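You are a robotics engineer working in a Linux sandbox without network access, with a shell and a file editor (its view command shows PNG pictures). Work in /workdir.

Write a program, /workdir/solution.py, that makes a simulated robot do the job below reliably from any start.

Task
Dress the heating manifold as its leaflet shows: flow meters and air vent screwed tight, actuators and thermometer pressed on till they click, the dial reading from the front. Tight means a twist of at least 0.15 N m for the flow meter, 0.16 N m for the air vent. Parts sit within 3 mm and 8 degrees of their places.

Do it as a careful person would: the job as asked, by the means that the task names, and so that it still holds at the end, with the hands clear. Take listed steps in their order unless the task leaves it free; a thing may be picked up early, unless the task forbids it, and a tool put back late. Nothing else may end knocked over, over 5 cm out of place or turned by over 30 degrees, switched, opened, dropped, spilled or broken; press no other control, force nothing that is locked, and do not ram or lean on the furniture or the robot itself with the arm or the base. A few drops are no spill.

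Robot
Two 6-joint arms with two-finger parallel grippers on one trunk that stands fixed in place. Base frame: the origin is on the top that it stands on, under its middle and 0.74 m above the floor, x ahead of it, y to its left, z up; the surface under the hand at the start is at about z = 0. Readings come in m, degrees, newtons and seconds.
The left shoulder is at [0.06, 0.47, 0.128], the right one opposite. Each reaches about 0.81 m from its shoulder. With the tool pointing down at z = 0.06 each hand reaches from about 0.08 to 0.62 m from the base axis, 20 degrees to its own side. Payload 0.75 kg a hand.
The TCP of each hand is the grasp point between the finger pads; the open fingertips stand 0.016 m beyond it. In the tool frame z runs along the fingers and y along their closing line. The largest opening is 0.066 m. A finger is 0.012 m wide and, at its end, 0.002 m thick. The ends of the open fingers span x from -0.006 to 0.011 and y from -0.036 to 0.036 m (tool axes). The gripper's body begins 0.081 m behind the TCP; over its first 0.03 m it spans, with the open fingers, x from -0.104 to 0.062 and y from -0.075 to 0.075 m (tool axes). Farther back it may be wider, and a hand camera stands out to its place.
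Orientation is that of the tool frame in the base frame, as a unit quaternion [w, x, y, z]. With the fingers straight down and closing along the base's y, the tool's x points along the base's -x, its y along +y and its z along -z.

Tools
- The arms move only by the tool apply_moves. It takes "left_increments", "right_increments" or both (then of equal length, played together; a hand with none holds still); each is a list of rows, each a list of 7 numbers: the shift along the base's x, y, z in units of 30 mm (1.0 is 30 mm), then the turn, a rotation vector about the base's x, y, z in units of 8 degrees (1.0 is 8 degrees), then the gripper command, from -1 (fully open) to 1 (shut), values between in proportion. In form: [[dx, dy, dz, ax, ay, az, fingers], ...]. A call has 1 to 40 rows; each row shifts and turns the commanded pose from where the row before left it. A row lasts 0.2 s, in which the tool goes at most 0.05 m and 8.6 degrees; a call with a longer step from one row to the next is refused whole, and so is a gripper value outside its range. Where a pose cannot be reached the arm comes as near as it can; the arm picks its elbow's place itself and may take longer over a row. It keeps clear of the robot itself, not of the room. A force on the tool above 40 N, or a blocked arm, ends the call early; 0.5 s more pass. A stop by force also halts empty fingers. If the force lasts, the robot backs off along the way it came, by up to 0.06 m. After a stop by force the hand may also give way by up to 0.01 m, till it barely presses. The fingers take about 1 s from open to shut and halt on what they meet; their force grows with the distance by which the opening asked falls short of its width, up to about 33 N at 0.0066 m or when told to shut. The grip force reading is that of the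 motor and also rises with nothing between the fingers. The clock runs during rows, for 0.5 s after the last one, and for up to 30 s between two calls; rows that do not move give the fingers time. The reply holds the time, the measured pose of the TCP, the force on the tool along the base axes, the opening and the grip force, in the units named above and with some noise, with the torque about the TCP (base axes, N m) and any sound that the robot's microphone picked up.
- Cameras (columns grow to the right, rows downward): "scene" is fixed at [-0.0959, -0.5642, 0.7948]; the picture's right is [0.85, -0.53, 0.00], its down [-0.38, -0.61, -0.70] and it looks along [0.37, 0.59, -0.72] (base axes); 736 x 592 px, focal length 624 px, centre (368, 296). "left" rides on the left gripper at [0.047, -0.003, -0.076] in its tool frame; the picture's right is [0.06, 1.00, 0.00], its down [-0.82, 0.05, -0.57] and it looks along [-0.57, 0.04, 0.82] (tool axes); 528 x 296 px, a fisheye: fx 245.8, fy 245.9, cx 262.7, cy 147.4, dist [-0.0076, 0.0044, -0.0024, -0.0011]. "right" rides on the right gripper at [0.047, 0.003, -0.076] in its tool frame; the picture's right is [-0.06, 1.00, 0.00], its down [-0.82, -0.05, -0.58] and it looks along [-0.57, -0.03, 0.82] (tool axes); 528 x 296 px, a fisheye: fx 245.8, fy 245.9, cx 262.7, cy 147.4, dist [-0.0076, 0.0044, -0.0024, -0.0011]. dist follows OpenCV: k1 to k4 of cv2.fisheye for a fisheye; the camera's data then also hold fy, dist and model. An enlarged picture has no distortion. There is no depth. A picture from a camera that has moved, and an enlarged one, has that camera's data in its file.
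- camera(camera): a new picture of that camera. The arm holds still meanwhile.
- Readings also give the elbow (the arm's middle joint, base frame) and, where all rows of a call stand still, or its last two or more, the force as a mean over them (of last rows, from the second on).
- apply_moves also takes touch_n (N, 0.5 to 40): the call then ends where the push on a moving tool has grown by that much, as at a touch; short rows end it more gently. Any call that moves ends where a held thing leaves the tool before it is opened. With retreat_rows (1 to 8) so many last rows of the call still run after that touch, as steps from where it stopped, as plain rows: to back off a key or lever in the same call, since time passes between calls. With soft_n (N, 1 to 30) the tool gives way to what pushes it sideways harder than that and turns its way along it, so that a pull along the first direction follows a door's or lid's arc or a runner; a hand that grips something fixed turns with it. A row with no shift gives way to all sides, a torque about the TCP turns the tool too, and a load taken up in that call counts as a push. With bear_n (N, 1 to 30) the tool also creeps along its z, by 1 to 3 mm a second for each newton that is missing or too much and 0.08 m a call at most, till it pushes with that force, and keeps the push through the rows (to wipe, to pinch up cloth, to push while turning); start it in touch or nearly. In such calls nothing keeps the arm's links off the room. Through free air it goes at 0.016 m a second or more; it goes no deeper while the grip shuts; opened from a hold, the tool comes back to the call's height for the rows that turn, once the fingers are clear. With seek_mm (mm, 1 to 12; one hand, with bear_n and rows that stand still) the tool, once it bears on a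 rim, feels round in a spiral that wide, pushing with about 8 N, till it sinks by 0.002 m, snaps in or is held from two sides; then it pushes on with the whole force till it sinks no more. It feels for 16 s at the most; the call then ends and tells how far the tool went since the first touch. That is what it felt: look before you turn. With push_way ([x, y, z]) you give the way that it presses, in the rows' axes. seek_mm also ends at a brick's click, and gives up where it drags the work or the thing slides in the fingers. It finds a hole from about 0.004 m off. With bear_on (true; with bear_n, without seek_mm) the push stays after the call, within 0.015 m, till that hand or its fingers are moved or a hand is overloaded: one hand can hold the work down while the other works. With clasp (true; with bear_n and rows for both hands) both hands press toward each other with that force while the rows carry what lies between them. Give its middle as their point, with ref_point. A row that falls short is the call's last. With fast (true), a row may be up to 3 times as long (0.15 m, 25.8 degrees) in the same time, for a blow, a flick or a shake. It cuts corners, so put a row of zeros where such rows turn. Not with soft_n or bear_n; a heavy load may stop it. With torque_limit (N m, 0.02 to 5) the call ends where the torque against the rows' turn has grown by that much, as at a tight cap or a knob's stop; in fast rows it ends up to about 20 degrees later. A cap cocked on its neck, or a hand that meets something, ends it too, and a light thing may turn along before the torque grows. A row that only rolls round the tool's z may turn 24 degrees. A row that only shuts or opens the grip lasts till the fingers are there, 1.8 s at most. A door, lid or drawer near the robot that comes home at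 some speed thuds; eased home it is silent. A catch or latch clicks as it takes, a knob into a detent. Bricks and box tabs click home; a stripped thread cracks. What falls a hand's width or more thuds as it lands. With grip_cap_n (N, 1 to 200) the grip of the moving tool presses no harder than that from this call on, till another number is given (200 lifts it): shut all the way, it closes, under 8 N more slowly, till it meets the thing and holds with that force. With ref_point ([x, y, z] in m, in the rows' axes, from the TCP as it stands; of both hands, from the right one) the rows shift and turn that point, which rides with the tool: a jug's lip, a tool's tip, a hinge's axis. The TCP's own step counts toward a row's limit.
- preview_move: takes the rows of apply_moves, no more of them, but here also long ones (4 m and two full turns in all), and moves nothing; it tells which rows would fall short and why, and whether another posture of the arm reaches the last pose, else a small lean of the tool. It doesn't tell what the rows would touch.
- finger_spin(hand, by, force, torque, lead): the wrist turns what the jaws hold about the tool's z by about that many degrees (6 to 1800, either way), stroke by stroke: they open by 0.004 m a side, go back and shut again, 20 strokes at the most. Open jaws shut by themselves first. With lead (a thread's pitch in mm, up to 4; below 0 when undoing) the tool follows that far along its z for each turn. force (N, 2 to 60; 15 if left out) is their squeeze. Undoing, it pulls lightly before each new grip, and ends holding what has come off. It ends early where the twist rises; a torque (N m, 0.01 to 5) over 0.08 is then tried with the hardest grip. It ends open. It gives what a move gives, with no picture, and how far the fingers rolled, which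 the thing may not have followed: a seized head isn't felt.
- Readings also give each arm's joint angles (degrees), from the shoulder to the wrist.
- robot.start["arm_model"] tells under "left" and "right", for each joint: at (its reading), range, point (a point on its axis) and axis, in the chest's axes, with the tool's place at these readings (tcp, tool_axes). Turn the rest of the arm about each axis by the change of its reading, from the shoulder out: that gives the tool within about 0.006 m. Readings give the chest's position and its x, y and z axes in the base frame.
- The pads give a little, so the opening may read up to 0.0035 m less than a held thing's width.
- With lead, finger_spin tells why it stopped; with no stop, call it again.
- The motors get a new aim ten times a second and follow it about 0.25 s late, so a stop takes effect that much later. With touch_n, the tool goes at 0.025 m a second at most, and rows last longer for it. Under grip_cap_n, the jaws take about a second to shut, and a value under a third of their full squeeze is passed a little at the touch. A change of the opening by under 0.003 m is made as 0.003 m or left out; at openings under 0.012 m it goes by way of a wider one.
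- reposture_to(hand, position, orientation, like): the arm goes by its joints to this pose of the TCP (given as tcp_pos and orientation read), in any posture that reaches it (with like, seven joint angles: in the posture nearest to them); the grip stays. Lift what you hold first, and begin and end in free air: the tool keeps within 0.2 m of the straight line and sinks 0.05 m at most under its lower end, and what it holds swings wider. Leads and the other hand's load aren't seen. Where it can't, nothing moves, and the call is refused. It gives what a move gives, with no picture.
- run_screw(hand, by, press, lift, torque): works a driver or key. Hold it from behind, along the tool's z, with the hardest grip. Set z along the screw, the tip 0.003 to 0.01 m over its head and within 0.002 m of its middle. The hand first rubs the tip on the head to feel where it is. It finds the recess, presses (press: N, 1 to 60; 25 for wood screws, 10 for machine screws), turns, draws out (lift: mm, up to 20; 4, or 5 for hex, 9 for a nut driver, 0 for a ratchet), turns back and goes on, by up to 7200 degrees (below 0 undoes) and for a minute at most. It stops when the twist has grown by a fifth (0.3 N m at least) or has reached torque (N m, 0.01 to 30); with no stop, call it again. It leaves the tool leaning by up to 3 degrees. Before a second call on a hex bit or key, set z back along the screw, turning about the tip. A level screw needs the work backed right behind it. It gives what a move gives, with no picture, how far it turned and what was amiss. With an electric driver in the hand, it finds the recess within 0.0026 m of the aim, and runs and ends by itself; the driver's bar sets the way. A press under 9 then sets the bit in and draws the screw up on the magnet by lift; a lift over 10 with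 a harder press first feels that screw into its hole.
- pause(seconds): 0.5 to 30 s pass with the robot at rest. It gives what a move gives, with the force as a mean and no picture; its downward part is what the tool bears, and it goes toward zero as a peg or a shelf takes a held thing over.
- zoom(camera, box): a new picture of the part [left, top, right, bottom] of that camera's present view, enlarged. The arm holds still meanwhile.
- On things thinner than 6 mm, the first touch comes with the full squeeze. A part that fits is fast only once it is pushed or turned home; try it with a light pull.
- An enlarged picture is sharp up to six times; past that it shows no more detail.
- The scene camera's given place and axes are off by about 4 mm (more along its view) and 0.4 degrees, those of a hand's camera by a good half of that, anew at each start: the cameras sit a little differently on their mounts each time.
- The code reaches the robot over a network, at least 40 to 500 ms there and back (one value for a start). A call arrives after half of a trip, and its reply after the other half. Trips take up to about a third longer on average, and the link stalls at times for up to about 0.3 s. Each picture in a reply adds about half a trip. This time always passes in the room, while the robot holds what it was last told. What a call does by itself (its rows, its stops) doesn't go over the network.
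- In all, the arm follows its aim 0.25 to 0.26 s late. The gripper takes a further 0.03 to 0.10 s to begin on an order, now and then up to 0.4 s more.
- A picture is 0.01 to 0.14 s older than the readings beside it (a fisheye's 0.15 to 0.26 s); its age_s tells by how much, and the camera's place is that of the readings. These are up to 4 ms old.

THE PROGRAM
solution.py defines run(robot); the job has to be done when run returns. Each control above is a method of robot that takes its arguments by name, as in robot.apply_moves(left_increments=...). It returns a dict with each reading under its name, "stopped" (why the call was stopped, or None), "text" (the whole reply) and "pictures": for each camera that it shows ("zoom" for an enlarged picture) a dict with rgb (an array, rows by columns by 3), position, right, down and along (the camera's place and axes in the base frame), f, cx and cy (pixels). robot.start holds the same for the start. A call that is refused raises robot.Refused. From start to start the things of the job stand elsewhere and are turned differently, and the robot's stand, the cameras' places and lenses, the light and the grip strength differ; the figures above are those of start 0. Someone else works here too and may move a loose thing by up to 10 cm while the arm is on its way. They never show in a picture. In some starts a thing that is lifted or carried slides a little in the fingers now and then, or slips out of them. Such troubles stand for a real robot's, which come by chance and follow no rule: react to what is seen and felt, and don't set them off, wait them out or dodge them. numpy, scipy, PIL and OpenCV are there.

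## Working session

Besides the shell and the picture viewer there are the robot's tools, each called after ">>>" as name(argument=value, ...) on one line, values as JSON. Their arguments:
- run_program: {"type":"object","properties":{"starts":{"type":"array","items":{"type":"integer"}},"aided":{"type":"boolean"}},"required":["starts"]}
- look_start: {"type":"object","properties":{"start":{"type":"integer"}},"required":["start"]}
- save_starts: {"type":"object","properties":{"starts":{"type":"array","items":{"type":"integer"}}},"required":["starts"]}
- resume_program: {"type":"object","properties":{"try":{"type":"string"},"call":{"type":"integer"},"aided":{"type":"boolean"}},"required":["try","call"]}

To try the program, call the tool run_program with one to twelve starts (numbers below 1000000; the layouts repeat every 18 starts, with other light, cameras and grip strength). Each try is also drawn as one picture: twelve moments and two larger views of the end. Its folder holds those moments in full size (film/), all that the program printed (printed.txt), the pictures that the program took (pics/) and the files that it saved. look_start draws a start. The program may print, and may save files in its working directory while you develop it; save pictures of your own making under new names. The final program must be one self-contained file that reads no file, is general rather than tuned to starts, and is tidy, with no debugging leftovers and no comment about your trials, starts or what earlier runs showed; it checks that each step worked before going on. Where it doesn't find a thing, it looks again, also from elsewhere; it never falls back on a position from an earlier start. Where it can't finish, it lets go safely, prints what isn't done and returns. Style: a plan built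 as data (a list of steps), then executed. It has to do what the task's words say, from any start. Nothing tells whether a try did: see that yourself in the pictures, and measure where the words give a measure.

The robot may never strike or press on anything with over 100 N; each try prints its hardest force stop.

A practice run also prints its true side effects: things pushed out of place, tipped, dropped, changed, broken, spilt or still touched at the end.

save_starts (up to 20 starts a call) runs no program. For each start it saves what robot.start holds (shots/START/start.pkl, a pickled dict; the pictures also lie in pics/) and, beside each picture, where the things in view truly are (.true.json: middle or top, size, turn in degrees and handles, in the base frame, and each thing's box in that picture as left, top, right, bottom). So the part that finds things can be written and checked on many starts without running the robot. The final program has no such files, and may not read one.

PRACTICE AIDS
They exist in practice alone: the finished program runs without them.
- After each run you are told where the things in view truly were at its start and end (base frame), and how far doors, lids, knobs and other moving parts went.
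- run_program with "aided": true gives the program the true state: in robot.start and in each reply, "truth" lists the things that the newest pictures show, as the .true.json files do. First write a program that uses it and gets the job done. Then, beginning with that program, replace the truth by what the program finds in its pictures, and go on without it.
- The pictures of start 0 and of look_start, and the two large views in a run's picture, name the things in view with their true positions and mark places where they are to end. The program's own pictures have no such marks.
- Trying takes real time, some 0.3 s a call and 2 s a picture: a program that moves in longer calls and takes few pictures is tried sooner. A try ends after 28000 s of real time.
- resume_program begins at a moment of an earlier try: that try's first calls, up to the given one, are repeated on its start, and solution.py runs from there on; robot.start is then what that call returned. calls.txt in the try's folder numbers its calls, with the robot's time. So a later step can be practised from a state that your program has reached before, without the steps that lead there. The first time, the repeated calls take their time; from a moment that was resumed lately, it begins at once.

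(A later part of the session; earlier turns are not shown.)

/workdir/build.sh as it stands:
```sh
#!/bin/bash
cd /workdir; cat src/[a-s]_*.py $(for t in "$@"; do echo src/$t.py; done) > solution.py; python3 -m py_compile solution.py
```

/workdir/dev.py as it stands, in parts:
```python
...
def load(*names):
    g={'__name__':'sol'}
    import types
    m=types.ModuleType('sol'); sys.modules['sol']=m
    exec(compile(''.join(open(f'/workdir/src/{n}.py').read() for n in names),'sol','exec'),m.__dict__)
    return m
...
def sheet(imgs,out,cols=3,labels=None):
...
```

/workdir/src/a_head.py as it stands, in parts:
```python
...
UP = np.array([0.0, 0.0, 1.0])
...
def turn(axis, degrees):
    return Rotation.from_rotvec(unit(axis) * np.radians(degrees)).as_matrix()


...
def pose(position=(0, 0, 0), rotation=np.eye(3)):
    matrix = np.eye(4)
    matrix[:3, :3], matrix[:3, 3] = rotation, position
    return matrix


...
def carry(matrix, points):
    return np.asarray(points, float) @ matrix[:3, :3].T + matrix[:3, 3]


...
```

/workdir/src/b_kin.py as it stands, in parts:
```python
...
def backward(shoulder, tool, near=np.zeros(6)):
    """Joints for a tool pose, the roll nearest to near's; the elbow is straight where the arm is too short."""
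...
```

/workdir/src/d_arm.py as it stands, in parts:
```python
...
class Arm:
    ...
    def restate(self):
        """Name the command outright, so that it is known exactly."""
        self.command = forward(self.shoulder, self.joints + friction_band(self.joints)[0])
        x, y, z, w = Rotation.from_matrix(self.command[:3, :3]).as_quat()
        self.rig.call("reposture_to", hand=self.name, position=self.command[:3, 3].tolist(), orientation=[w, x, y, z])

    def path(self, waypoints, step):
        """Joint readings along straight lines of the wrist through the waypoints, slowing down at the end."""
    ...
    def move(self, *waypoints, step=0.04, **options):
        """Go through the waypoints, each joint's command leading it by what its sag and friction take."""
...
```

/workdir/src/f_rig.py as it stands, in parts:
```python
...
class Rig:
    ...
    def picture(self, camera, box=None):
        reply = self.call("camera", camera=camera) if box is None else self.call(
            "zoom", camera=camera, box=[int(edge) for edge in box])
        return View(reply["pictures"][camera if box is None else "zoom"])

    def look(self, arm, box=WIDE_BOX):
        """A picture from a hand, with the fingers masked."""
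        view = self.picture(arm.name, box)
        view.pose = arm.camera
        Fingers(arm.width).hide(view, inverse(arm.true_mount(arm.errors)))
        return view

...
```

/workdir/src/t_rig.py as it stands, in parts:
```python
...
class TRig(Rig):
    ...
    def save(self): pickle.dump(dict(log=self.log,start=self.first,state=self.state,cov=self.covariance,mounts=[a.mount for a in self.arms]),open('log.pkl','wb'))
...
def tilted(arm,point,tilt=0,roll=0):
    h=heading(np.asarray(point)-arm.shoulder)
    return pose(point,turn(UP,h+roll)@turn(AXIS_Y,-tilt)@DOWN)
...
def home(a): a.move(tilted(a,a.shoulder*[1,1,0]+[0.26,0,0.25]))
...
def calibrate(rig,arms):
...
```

```bash
cd /workdir; cat src/t15.py; python3 -c "
import pickle,re,numpy as np
D=pickle.load(open('runs/024_start12/D.pkl','rb'))
print(len(D)); print(D[0]); print(D[5])
"
```

```text
import re
def run(robot):
    rig=TRig(robot); a=rig.left; D=[]
    for arm in rig.arms: arm.restate(); home(arm)
    a.move(pose([0.27,0.25,0.25],DOWN)); first=True
    for az in (10,35,60,85,100):
      for z,tilt,td,yaw in ((0.03,0,0,-90),(0.03,0,0,0),(0.03,0,0,-180),(0.03,0,0,-45),(0.2,0,0,-90),(0.03,25,0,-90),(0.03,25,90,0),(0.03,25,90,-90),(0.03,25,-90,0)):
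        u=turn(UP,az)@[1,0,0]; R=turn(turn(UP,az+td)@AXIS_Y,tilt)@turn(UP,yaw)@DOWN
        T=pose(u*0.27+[0,0,z],R); rows=[]
        for c0,c1 in ((a.command,T),):
            sw=turn_vector(c1[:3,:3]@c0[:3,:3].T); rows.append([*((c1-c0)[:3,3]/0.03),*(sw/8),-1])
        rows+=[[*(-u*0.005/0.03),0,0,0,-1]]*39
        r=rig.call('preview_move',left_increments=np.array(rows).tolist())
        if first: print(r['text'][:900],list(r)); first=False
        D.append((az,z,tilt,td,yaw,T,u,r['text']))
    pickle.dump(D,open('D.pkl','wb'))
45
(10, 0.03, 0, 0, -90, array([[-1.57102109e-12,  1.00000000e+00,  0.00000000e+00,
         2.65898093e-01],
       [ 1.00000000e+00,  1.57102109e-12,  0.00000000e+00,
         4.68850080e-02],
       [ 0.00000000e+00,  0.00000000e+00, -1.00000000e+00,
         3.00000000e-02],
       [ 0.00000000e+00,  0.00000000e+00,  0.00000000e+00,
         1.00000000e+00]]), array([0.98480775, 0.17364818, 0.        ]), "left hand would fall short: row 23, 24, 25, 26, 27, 28, 29, 30, 31, 32, 33, 34, 35, 36, 37, 38, 39, 40 (row 23: the arm would meet the robot's body; short by 0.006 m and 0.0 degrees; no clear posture reaches the last pose from here)")
(10, 0.03, 25, 0, -90, array([[-0.01602231,  0.90913295, -0.41619774,  0.26589809],
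       [ 0.99717483, -0.01602231, -0.07338689,  0.04688501],
       [-0.07338689, -0.41619774, -0.90630779,  0.03      ],
       [ 0.        ,  0.        ,  0.        ,  1.        ]]), array([0.98480775, 0.17364818, 0.        ]), "left hand would fall short: row 37, 38, 39, 40 (row 37: the arm would meet the robot's body; short by 0.003 m and 0.0 degrees; no clear posture reaches the last pose from here)")
```

View /workdir/tmp/layouts.png

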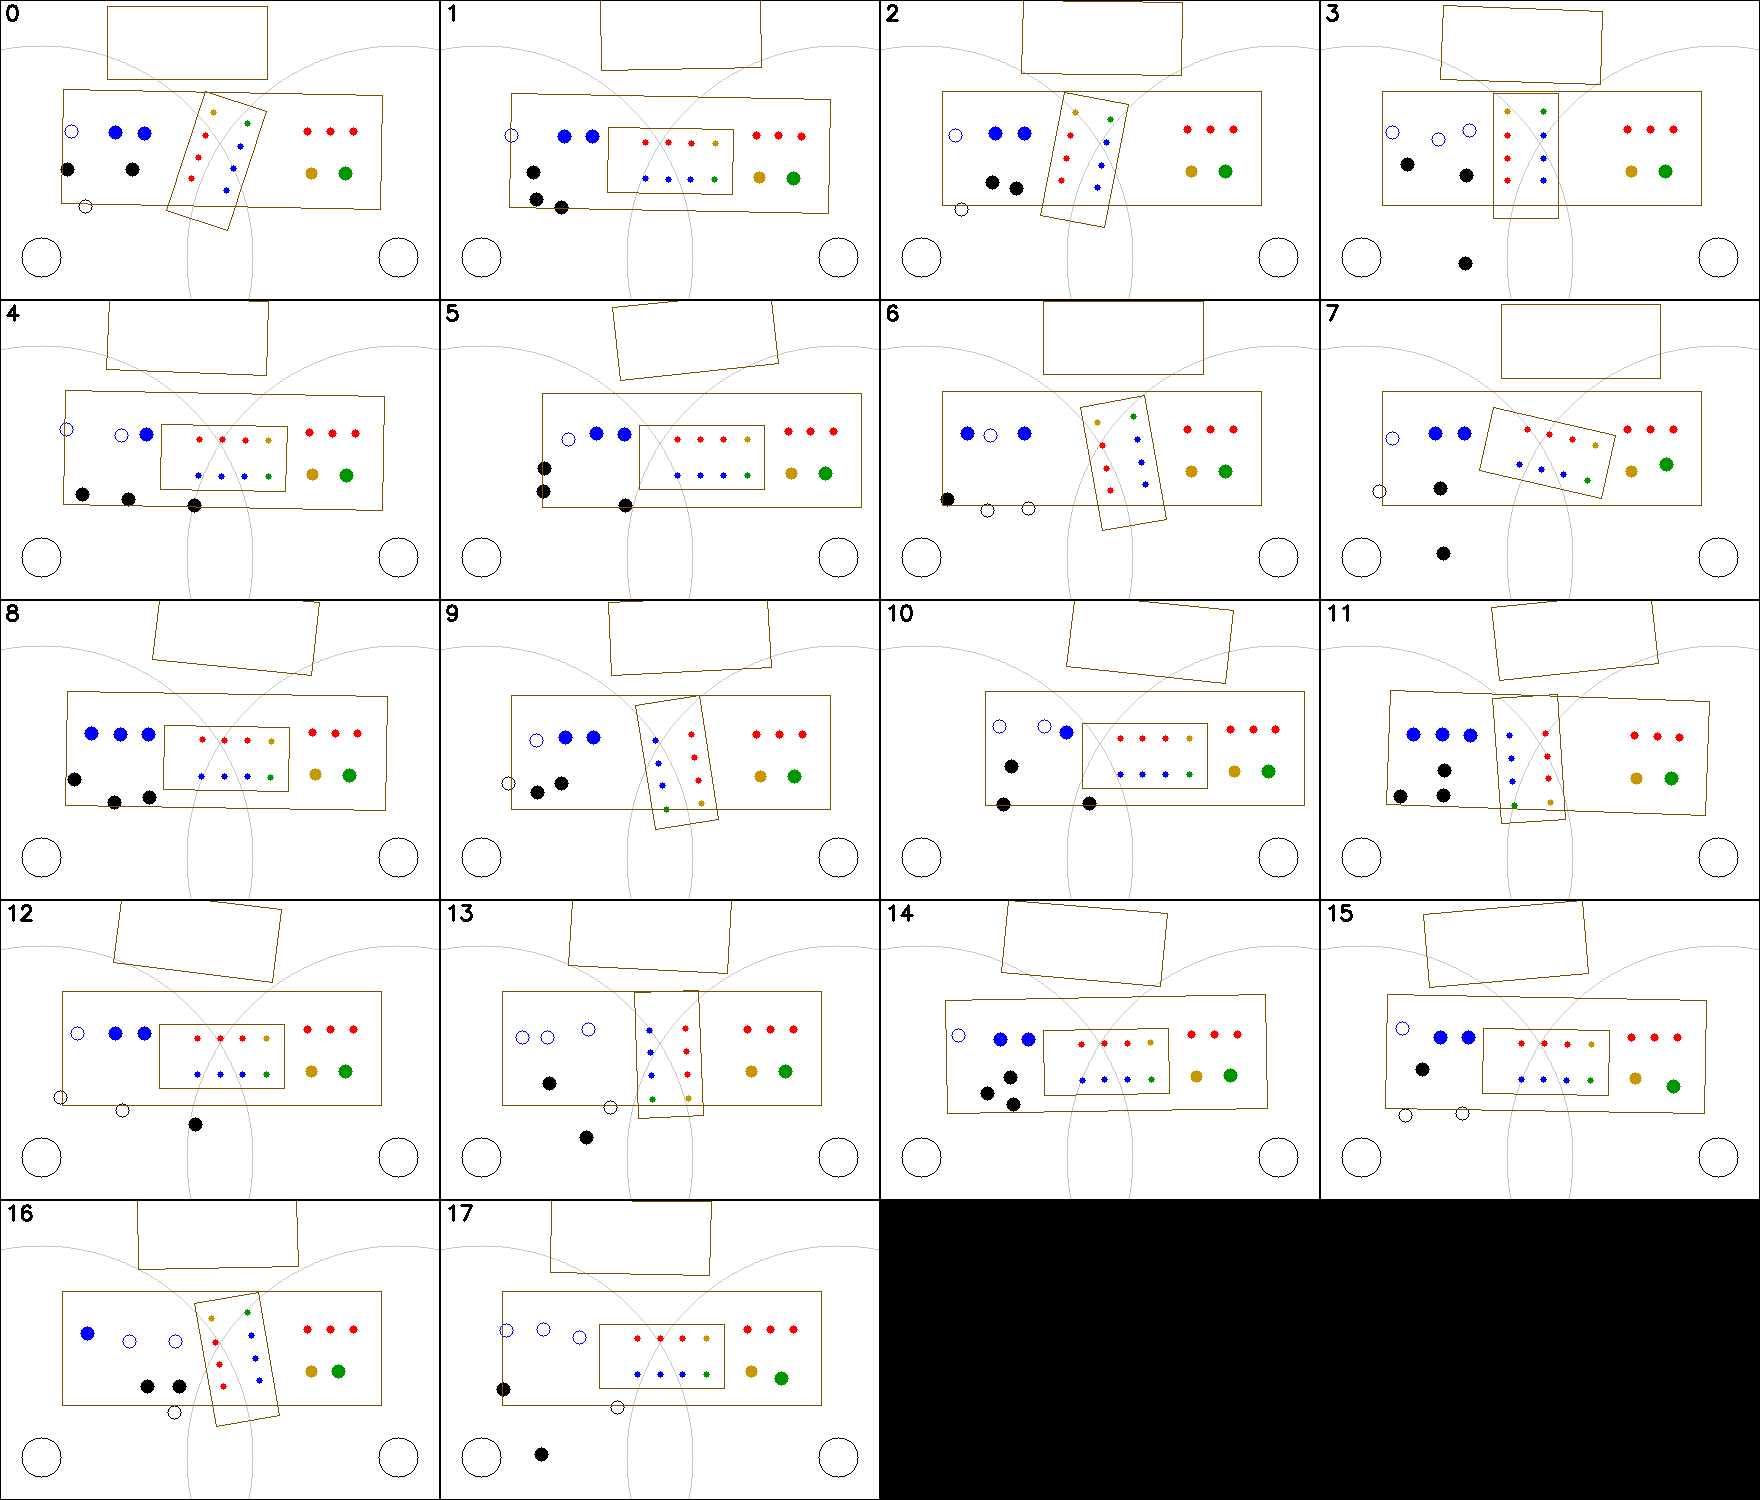

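```bash
cd /workdir && cat > tmp/trunk.py <<'E'
import sys; sys.path.insert(0,'/workdir')
from dev import *
import re
m=load('a_head','b_kin')
D=pickle.load(open('runs/024_start12/D.pkl','rb'))
sh=np.array([0.06,0.47,0.128])
for az,z,tilt,td,yaw,T,u,text in D:
    g=re.search(r'\(row (\d+): ([^;]*); short by ([\d.]+) m and ([\d.]+)',text)
    if not g: print(az,z,tilt,td,yaw,'ok',text[:60]); continue
    row=int(g[1]); r=0.27-0.005*(row-1)+float(g[3])
    P=m.pose(u*r+[0,0,z],T[:3,:3]); j=m.backward(sh,P)
    W=m.carry(P,[0,0,-0.2]); C=m.carry(P,[-0.1,0,-0.115]); 
    print(az,z,tilt,td,yaw,'row',row,g[2][:22],'r %.0f'%(r*1000),'tcp',(P[:2,3]*1000).round(),'wrist',(W*1000).round(),'%.0f'%(np.hypot(*W[:2])*1000),'cam',(C*1000).round(),'%.0f'%(np.hypot(*C[:2])*1000),g[4])
E
python3 tmp/trunk.py
```

```text
10 0.03 0 0 -90 row 23 the arm would meet the r 166 tcp [163.  29.] wrist [163.  29. 230.] 166 cam [163. -71. 145.] 178 0.0
10 0.03 0 0 0 row 23 the arm would meet the r 166 tcp [163.  29.] wrist [163.  29. 230.] 166 cam [263.  29. 145.] 265 0.0
10 0.03 0 0 -180 row 1 joint 6 at its end (1  r 377 tcp [371.  65.] wrist [371.  65. 230.] 377 cam [271.  65. 145.] 279 64.0
10 0.03 0 0 -45 row 23 the arm would meet the r 166 tcp [163.  29.] wrist [163.  29. 230.] 166 cam [234. -42. 145.] 238 0.0
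10 0.2 0 0 -90 row 23 the arm would meet the r 166 tcp [163.  29.] wrist [163.  29. 400.] 166 cam [163. -71. 315.] 178 0.0
10 0.03 25 0 -90 row 37 the arm would meet the r 93 tcp [92. 16.] wrist [175.  31. 211.] 178 cam [141. -75. 142.] 160 0.0
10 0.03 25 90 0 row 24 the arm would meet the r 161 tcp [159.  28.] wrist [144. 111. 211.] 182 cam [250.  77. 142.] 262 0.0
10 0.03 25 90 -90 row 24 the arm would meet the r 161 tcp [159.  28.] wrist [144. 111. 211.] 182 cam [149. -15. 176.] 149 0.0
10 0.03 25 -90 0 row 22 the arm would meet the r 171 tcp [168.  30.] wrist [183. -54. 211.] 191 cam [277. -17. 127.] 277 0.0
35 0.03 0 0 -90 row 20 the arm would meet the r 179 tcp [147. 103.] wrist [147. 103. 230.] 179 cam [147.   3. 145.] 147 0.0
35 0.03 0 0 0 row 20 the arm would meet the r 179 tcp [147. 103.] wrist [147. 103. 230.] 179 cam [247. 103. 145.] 267 0.0
35 0.03 0 0 -180 row 1 joint 6 at its end (1  r 356 tcp [292. 204.] wrist [292. 204. 230.] 356 cam [192. 204. 145.] 280 62.0
35 0.03 0 0 -45 row 20 the arm would meet the r 178 tcp [146. 102.] wrist [146. 102. 230.] 178 cam [217.  31. 145.] 219 0.0
35 0.2 0 0 -90 row 20 the arm would meet the r 179 tcp [147. 103.] wrist [147. 103. 400.] 179 cam [147.   3. 315.] 147 0.0
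35 0.03 25 0 -90 row 37 the arm would meet the r 96 tcp [79. 55.] wrist [148. 104. 211.] 181 cam [123. -14. 158.] 124 0.0
35 0.03 25 90 0 row 14 the arm would meet the r 213 tcp [174. 122.] wrist [126. 191. 211.] 229 cam [244. 166. 158.] 295 0.0
35 0.03 25 90 -90 row 14 the arm would meet the r 213 tcp [174. 122.] wrist [126. 191. 211.] 229 cam [142.  68. 169.] 158 0.0
35 0.03 25 -90 0 row 27 the arm would meet the r 145 tcp [119.  83.] wrist [167.  14. 211.] 168 cam [244.  48. 110.] 248 0.0
60 0.03 0 0 -90 row 8 the arm would meet the r 243 tcp [122. 210.] wrist [122. 210. 230.] 243 cam [122. 110. 145.] 164 0.0
60 0.03 0 0 0 row 8 the arm would meet the r 242 tcp [121. 210.] wrist [121. 210. 230.] 242 cam [221. 210. 145.] 305 0.0
60 0.03 0 0 -180 row 1 joint 6 at its end (1  r 367 tcp [184. 318.] wrist [184. 318. 230.] 367 cam [ 84. 318. 145.] 329 66.0
60 0.03 0 0 -45 row 8 the arm would meet the r 242 tcp [121. 210.] wrist [121. 210. 230.] 242 cam [192. 139. 145.] 237 0.0
60 0.2 0 0 -90 row 8 the arm would meet the r 243 tcp [122. 210.] wrist [122. 210. 400.] 243 cam [122. 110. 315.] 164 0.0
60 0.03 25 0 -90 row 24 the arm would meet the r 158 tcp [ 79. 137.] wrist [121. 210. 211.] 243 cam [107.  86. 171.] 138 0.0
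60 0.03 25 90 0 row 1 the arm would meet the r 328 tcp [164. 284.] wrist [ 91. 326. 211.] 339 cam [215. 312. 171.] 379 5.0
60 0.03 25 90 -90 row 1 the arm would meet the r 342 tcp [171. 296.] wrist [ 98. 338. 211.] 352 cam [125. 223. 155.] 255 25.0
60 0.03 25 -90 0 row 26 the arm would meet the r 152 tcp [ 76. 132.] wrist [149.  89. 211.] 174 cam [211. 111.  98.] 239 0.0
85 0.03 0 0 -90 row 1 the arm would meet the r 385 tcp [ 34. 384.] wrist [ 34. 384. 230.] 385 cam [ 34. 284. 145.] 286 31.0
85 0.03 0 0 0 row 1 the arm would meet the r 387 tcp [ 34. 386.] wrist [ 34. 386. 230.] 387 cam [134. 386. 145.] 408 0.0
85 0.03 0 0 -180 row 1 joint 6 at its end (1  r 413 tcp [ 36. 411.] wrist [ 36. 411. 230.] 413 cam [-64. 411. 145.] 416 77.0
85 0.03 0 0 -45 row 1 the arm would meet the r 387 tcp [ 34. 386.] wrist [ 34. 386. 230.] 387 cam [104. 315. 145.] 332 16.0
85 0.2 0 0 -90 row 1 the arm would meet the r 358 tcp [ 31. 357.] wrist [ 31. 357. 400.] 358 cam [ 31. 257. 315.] 259 31.0
85 0.03 25 0 -90 row 1 the arm would meet the r 382 tcp [ 33. 381.] wrist [ 41. 465. 211.] 467 cam [ 38. 338. 176.] 340 31.0
85 0.03 25 90 0 row 1 the arm would meet the r 444 tcp [ 39. 442.] wrist [-46. 450. 211.] 452 cam [ 81. 447. 176.] 455 12.0
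85 0.03 25 90 -90 row 1 the arm would meet the r 448 tcp [ 39. 446.] wrist [-45. 454. 211.] 456 cam [-10. 351. 138.] 351 49.0
85 0.03 25 -90 0 row 1 the arm would meet the r 275 tcp [ 24. 274.] wrist [108. 267. 211.] 288 cam [163. 271.  92.] 316 0.0
100 0.03 0 0 -90 row 1 the arm would meet the r 462 tcp [-80. 455.] wrist [-80. 455. 230.] 462 cam [-80. 355. 145.] 364 44.0
100 0.03 0 0 0 row 1 the arm would meet the r 464 tcp [-81. 457.] wrist [-81. 457. 230.] 464 cam [ 19. 457. 145.] 457 0.0
100 0.03 0 0 -180 row 1 the arm would meet the r 465 tcp [-81. 458.] wrist [-81. 458. 230.] 465 cam [-181.  458.  145.] 492 90.0
100 0.03 0 0 -45 row 1 the arm would meet the r 464 tcp [-81. 457.] wrist [-81. 457. 230.] 464 cam [-10. 386. 145.] 386 22.0
100 0.2 0 0 -90 row 1 the arm would meet the r 430 tcp [-75. 423.] wrist [-75. 423. 400.] 430 cam [-75. 323. 315.] 332 44.0
100 0.03 25 0 -90 row 1 the arm would meet the r 483 tcp [-84. 476.] wrist [-99. 559. 211.] 568 cam [-94. 433. 176.] 443 50.0
100 0.03 25 90 0 row 1 the arm would meet the r 508 tcp [-88. 500.] wrist [-171.  486.  211.] 515 cam [-45. 490. 176.] 492 15.0
100 0.03 25 90 -90 row 1 the arm would meet the r 507 tcp [-88. 499.] wrist [-171.  485.  211.] 514 cam [-134.  391.  127.] 414 57.0
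100 0.03 25 -90 0 row 1 the arm would meet the r 386 tcp [-67. 380.] wrist [ 16. 395. 211.] 395 cam [ 72. 387.  93.] 394 7.0
```

View /workdir/shots/12/pics/000_scene.png

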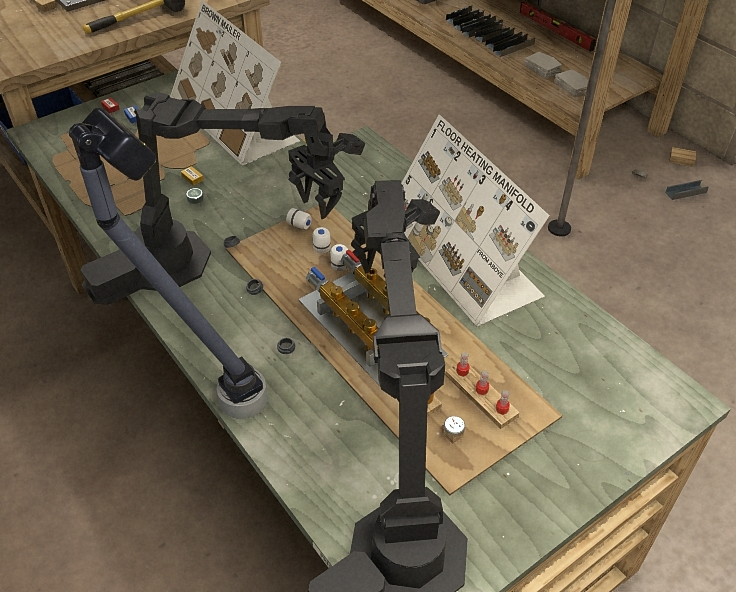

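```bash
cd /workdir
python3 - <<'E'
from dev import *
ims=[cv2.resize(np.array(Image.open(f'shots/{s}/pics/000_scene.png').convert('RGB'))[60:560,60:660],None,fx=0.52,fy=0.52,interpolation=cv2.INTER_AREA) for s in range(18)]
sheet(ims,'tmp/a.png',6,list(range(18)))
for s in range(18):
    d=json.load(open(f'shots/{s}/pics/000_scene.json')); print(s,d['position'],d['along'],d['f'],end=' | ')
E
python3 -c "
import json
for t in json.load(open('/workdir/shots/12/pics/000_scene.true.json'))['things'][:30] if isinstance(json.load(open('/workdir/shots/12/pics/000_scene.true.json')),dict) else json.load(open('/workdir/shots/12/pics/000_scene.true.json')): print(t)
" | cut -c1-260
```

```text
0 [-0.0959, -0.5642, 0.7948] [0.3686, 0.5939, -0.7151] 624.2 | 1 [-0.218, -1.0006, 1.418] [0.2695, 0.5807, -0.7682] 813.3 | 2 [-0.3244, -1.156, 1.1691] [0.3508, 0.6949, -0.6277] 813.3 | 3 [-0.7257, -1.0275, 1.1678] [0.5369, 0.6165, -0.576] 813.3 | 4 [-0.2693, -0.8809, 1.4748] [0.3017, 0.526, -0.7952] 813.3 | 5 [-0.8132, 1.4072, 1.3357] [0.4857, -0.6795, -0.5498] 813.3 | 6 [-0.3098, 0.8751, 1.5355] [0.3407, -0.4811, -0.8078] 813.3 | 7 [-0.4092, -0.9027, 1.4125] [0.383, 0.5511, -0.7414] 813.3 | 8 [-0.2932, -0.9771, 1.383] [0.3107, 0.5839, -0.7501] 813.3 | 9 [0.0087, -0.7376, 1.1633] [0.2102, 0.5415, -0.814] 813.3 | 10 [-0.4053, -0.7093, 1.5451] [0.4328, 0.3506, -0.8306] 813.3 | 11 [-0.033, -0.1007, 1.0379] [0.3727, 0.0667, -0.9255] 698.1 | 12 [-0.3887, -0.9563, 1.3542] [0.4132, 0.5525, -0.7239] 813.3 | 13 [-0.3273, 1.2581, 1.0438] [0.39, -0.7461, -0.5397] 813.3 | 14 [-0.3925, 1.6855, 1.3452] [0.3271, -0.7699, -0.5479] 813.3 | 15 [-0.3276, 0.8752, 1.4854] [0.3619, -0.5216, -0.7726] 813.3 | 16 [0.1314, -0.5633, 0.8604] [0.1218, 0.5495, -0.8265] 729.8 | 17 [-0.4513, -0.9931, 1.2893] [0.4412, 0.5815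, -0.6836] 813.3 | {'name': 'heating manifold', 'centre': [0.325, -0.005, 0.061], 'size': [0.33, 0.17, 0.103], 'yaw': -90.0, 'tilt': 0, 'foot_top_z': [0.009, 0.112], 'box': [298, 249, 448, 386]}
{'name': 'adapter ring', 'centre': [0.146, 0.065, 0.008], 'size': [0.038, 0.038, 0.015], 'yaw': 144.0, 'tilt': 0, 'foot_top_z': [0.0, 0.015], 'box': [277, 338, 295, 354]}
{'name': 'adapter ring', 'centre': [0.216, 0.421, 0.015], 'size': [0.038, 0.038, 0.015], 'yaw': 7.0, 'tilt': 24, 'foot_top_z': [-0.001, 0.03], 'box': [224, 236, 240, 248]}
{'name': 'adapter ring', 'centre': [0.182, 0.256, 0.013], 'size': [0.038, 0.038, 0.015], 'yaw': 152.0, 'tilt': 17, 'foot_top_z': [-0.002, 0.027], 'box': [246, 279, 263, 295]}
{'name': 'actuator', 'centre': [0.386, 0.374, 0.03], 'size': [0.042, 0.042, 0.054], 'yaw': -134.0, 'tilt': 90, 'foot_top_z': [0.009, 0.051], 'box': [286, 208, 312, 230]}
{'name': 'actuator', 'centre': [0.385, 0.275, 0.036], 'size': [0.042, 0.042, 0.054], 'yaw': -90.0, 'tilt': 0, 'foot_top_z': [0.009, 0.063], 'box': [313, 227, 331, 253]}
{'name': 'actuator', 'centre': [0.385, 0.2, 0.036], 'size': [0.042, 0.042, 0.054], 'yaw': -90.0, 'tilt': 0, 'foot_top_z': [0.009, 0.063], 'box': [330, 244, 348, 271]}
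{'name': 'flow meter', 'centre': [0.395, -0.23, 0.049], 'size': [0.026, 0.026, 0.069], 'yaw': -90.0, 'tilt': 0, 'foot_top_z': [0.014, 0.083], 'box': [456, 352, 470, 377]}
{'name': 'flow meter', 'centre': [0.395, -0.29, 0.049], 'size': [0.026, 0.026, 0.069], 'yaw': -90.0, 'tilt': 0, 'foot_top_z': [0.014, 0.083], 'box': [476, 371, 490, 395]}
{'name': 'flow meter', 'centre': [0.395, -0.35, 0.049], 'size': [0.026, 0.026, 0.069], 'yaw': -90.0, 'tilt': 0, 'foot_top_z': [0.014, 0.083], 'box': [496, 390, 510, 415]}
{'name': 'air vent', 'centre': [0.285, -0.24, 0.046], 'size': [0.034, 0.034, 0.064], 'yaw': -90.0, 'tilt': 0, 'foot_top_z': [0.014, 0.078], 'box': [428, 393, 434, 404]}
{'name': 'dial thermometer', 'centre': [0.285, -0.33, 0.03], 'size': [0.041, 0.041, 0.034], 'yaw': -90.0, 'tilt': 0, 'foot_top_z': [0.013, 0.047], 'box': [444, 416, 465, 437]}
{'name': 'manifold kit board', 'centre': [0.345, -0.005, 0.017], 'size': [0.84, 0.3, 0.033], 'yaw': -90.0, 'tilt': 0, 'foot_top_z': [0.0, 0.033], 'box': [226, 201, 563, 496]}
{'name': 'manifold leaflet', 'centre': [0.642, 0.059, 0.133], 'size': [0.42, 0.193, 0.265], 'yaw': -97.0, 'tilt': 0, 'foot_top_z': [0.0, 0.265], 'box': [401, 115, 550, 327]}
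```

View /workdir/tmp/a.png

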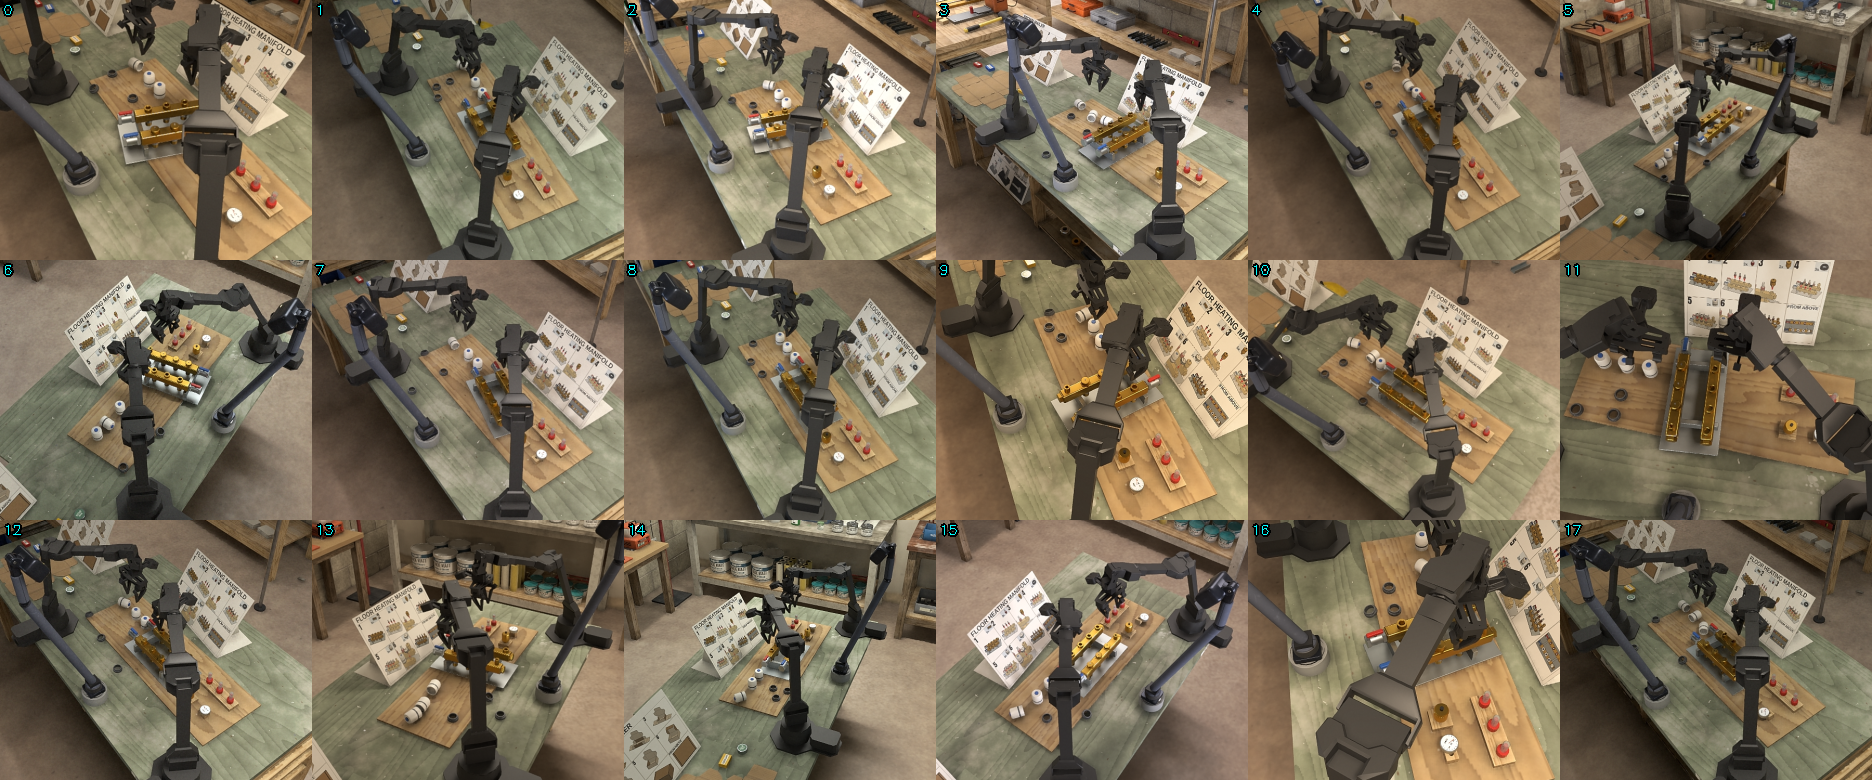

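```bash
cd /workdir && cat > src/t16.py <<'E'
def run(robot):
    rig=TRig(robot)
    for a in rig.arms: a.restate(); home(a)
    rig.tag='scene'; rig.picture('scene'); rig.tag='cal'
    calibrate(rig,rig.arms)
    for a,poses in ((rig.left,((-10,0.24),(-60,0.24),(-60,0.42),(-20,0.42))),(rig.right,((45,0.26),(15,0.33)))):
        rig.tag='survey'
        for h,r in poses:
            p=a.shoulder+turn(UP,h)@[r,0,0]; p[2]=0.27
            a.move(tilted(a,p)); rig.look(a)
        home(a)
    rig.save()
E
./build.sh t_rig t16
```

```text
(no output)
```

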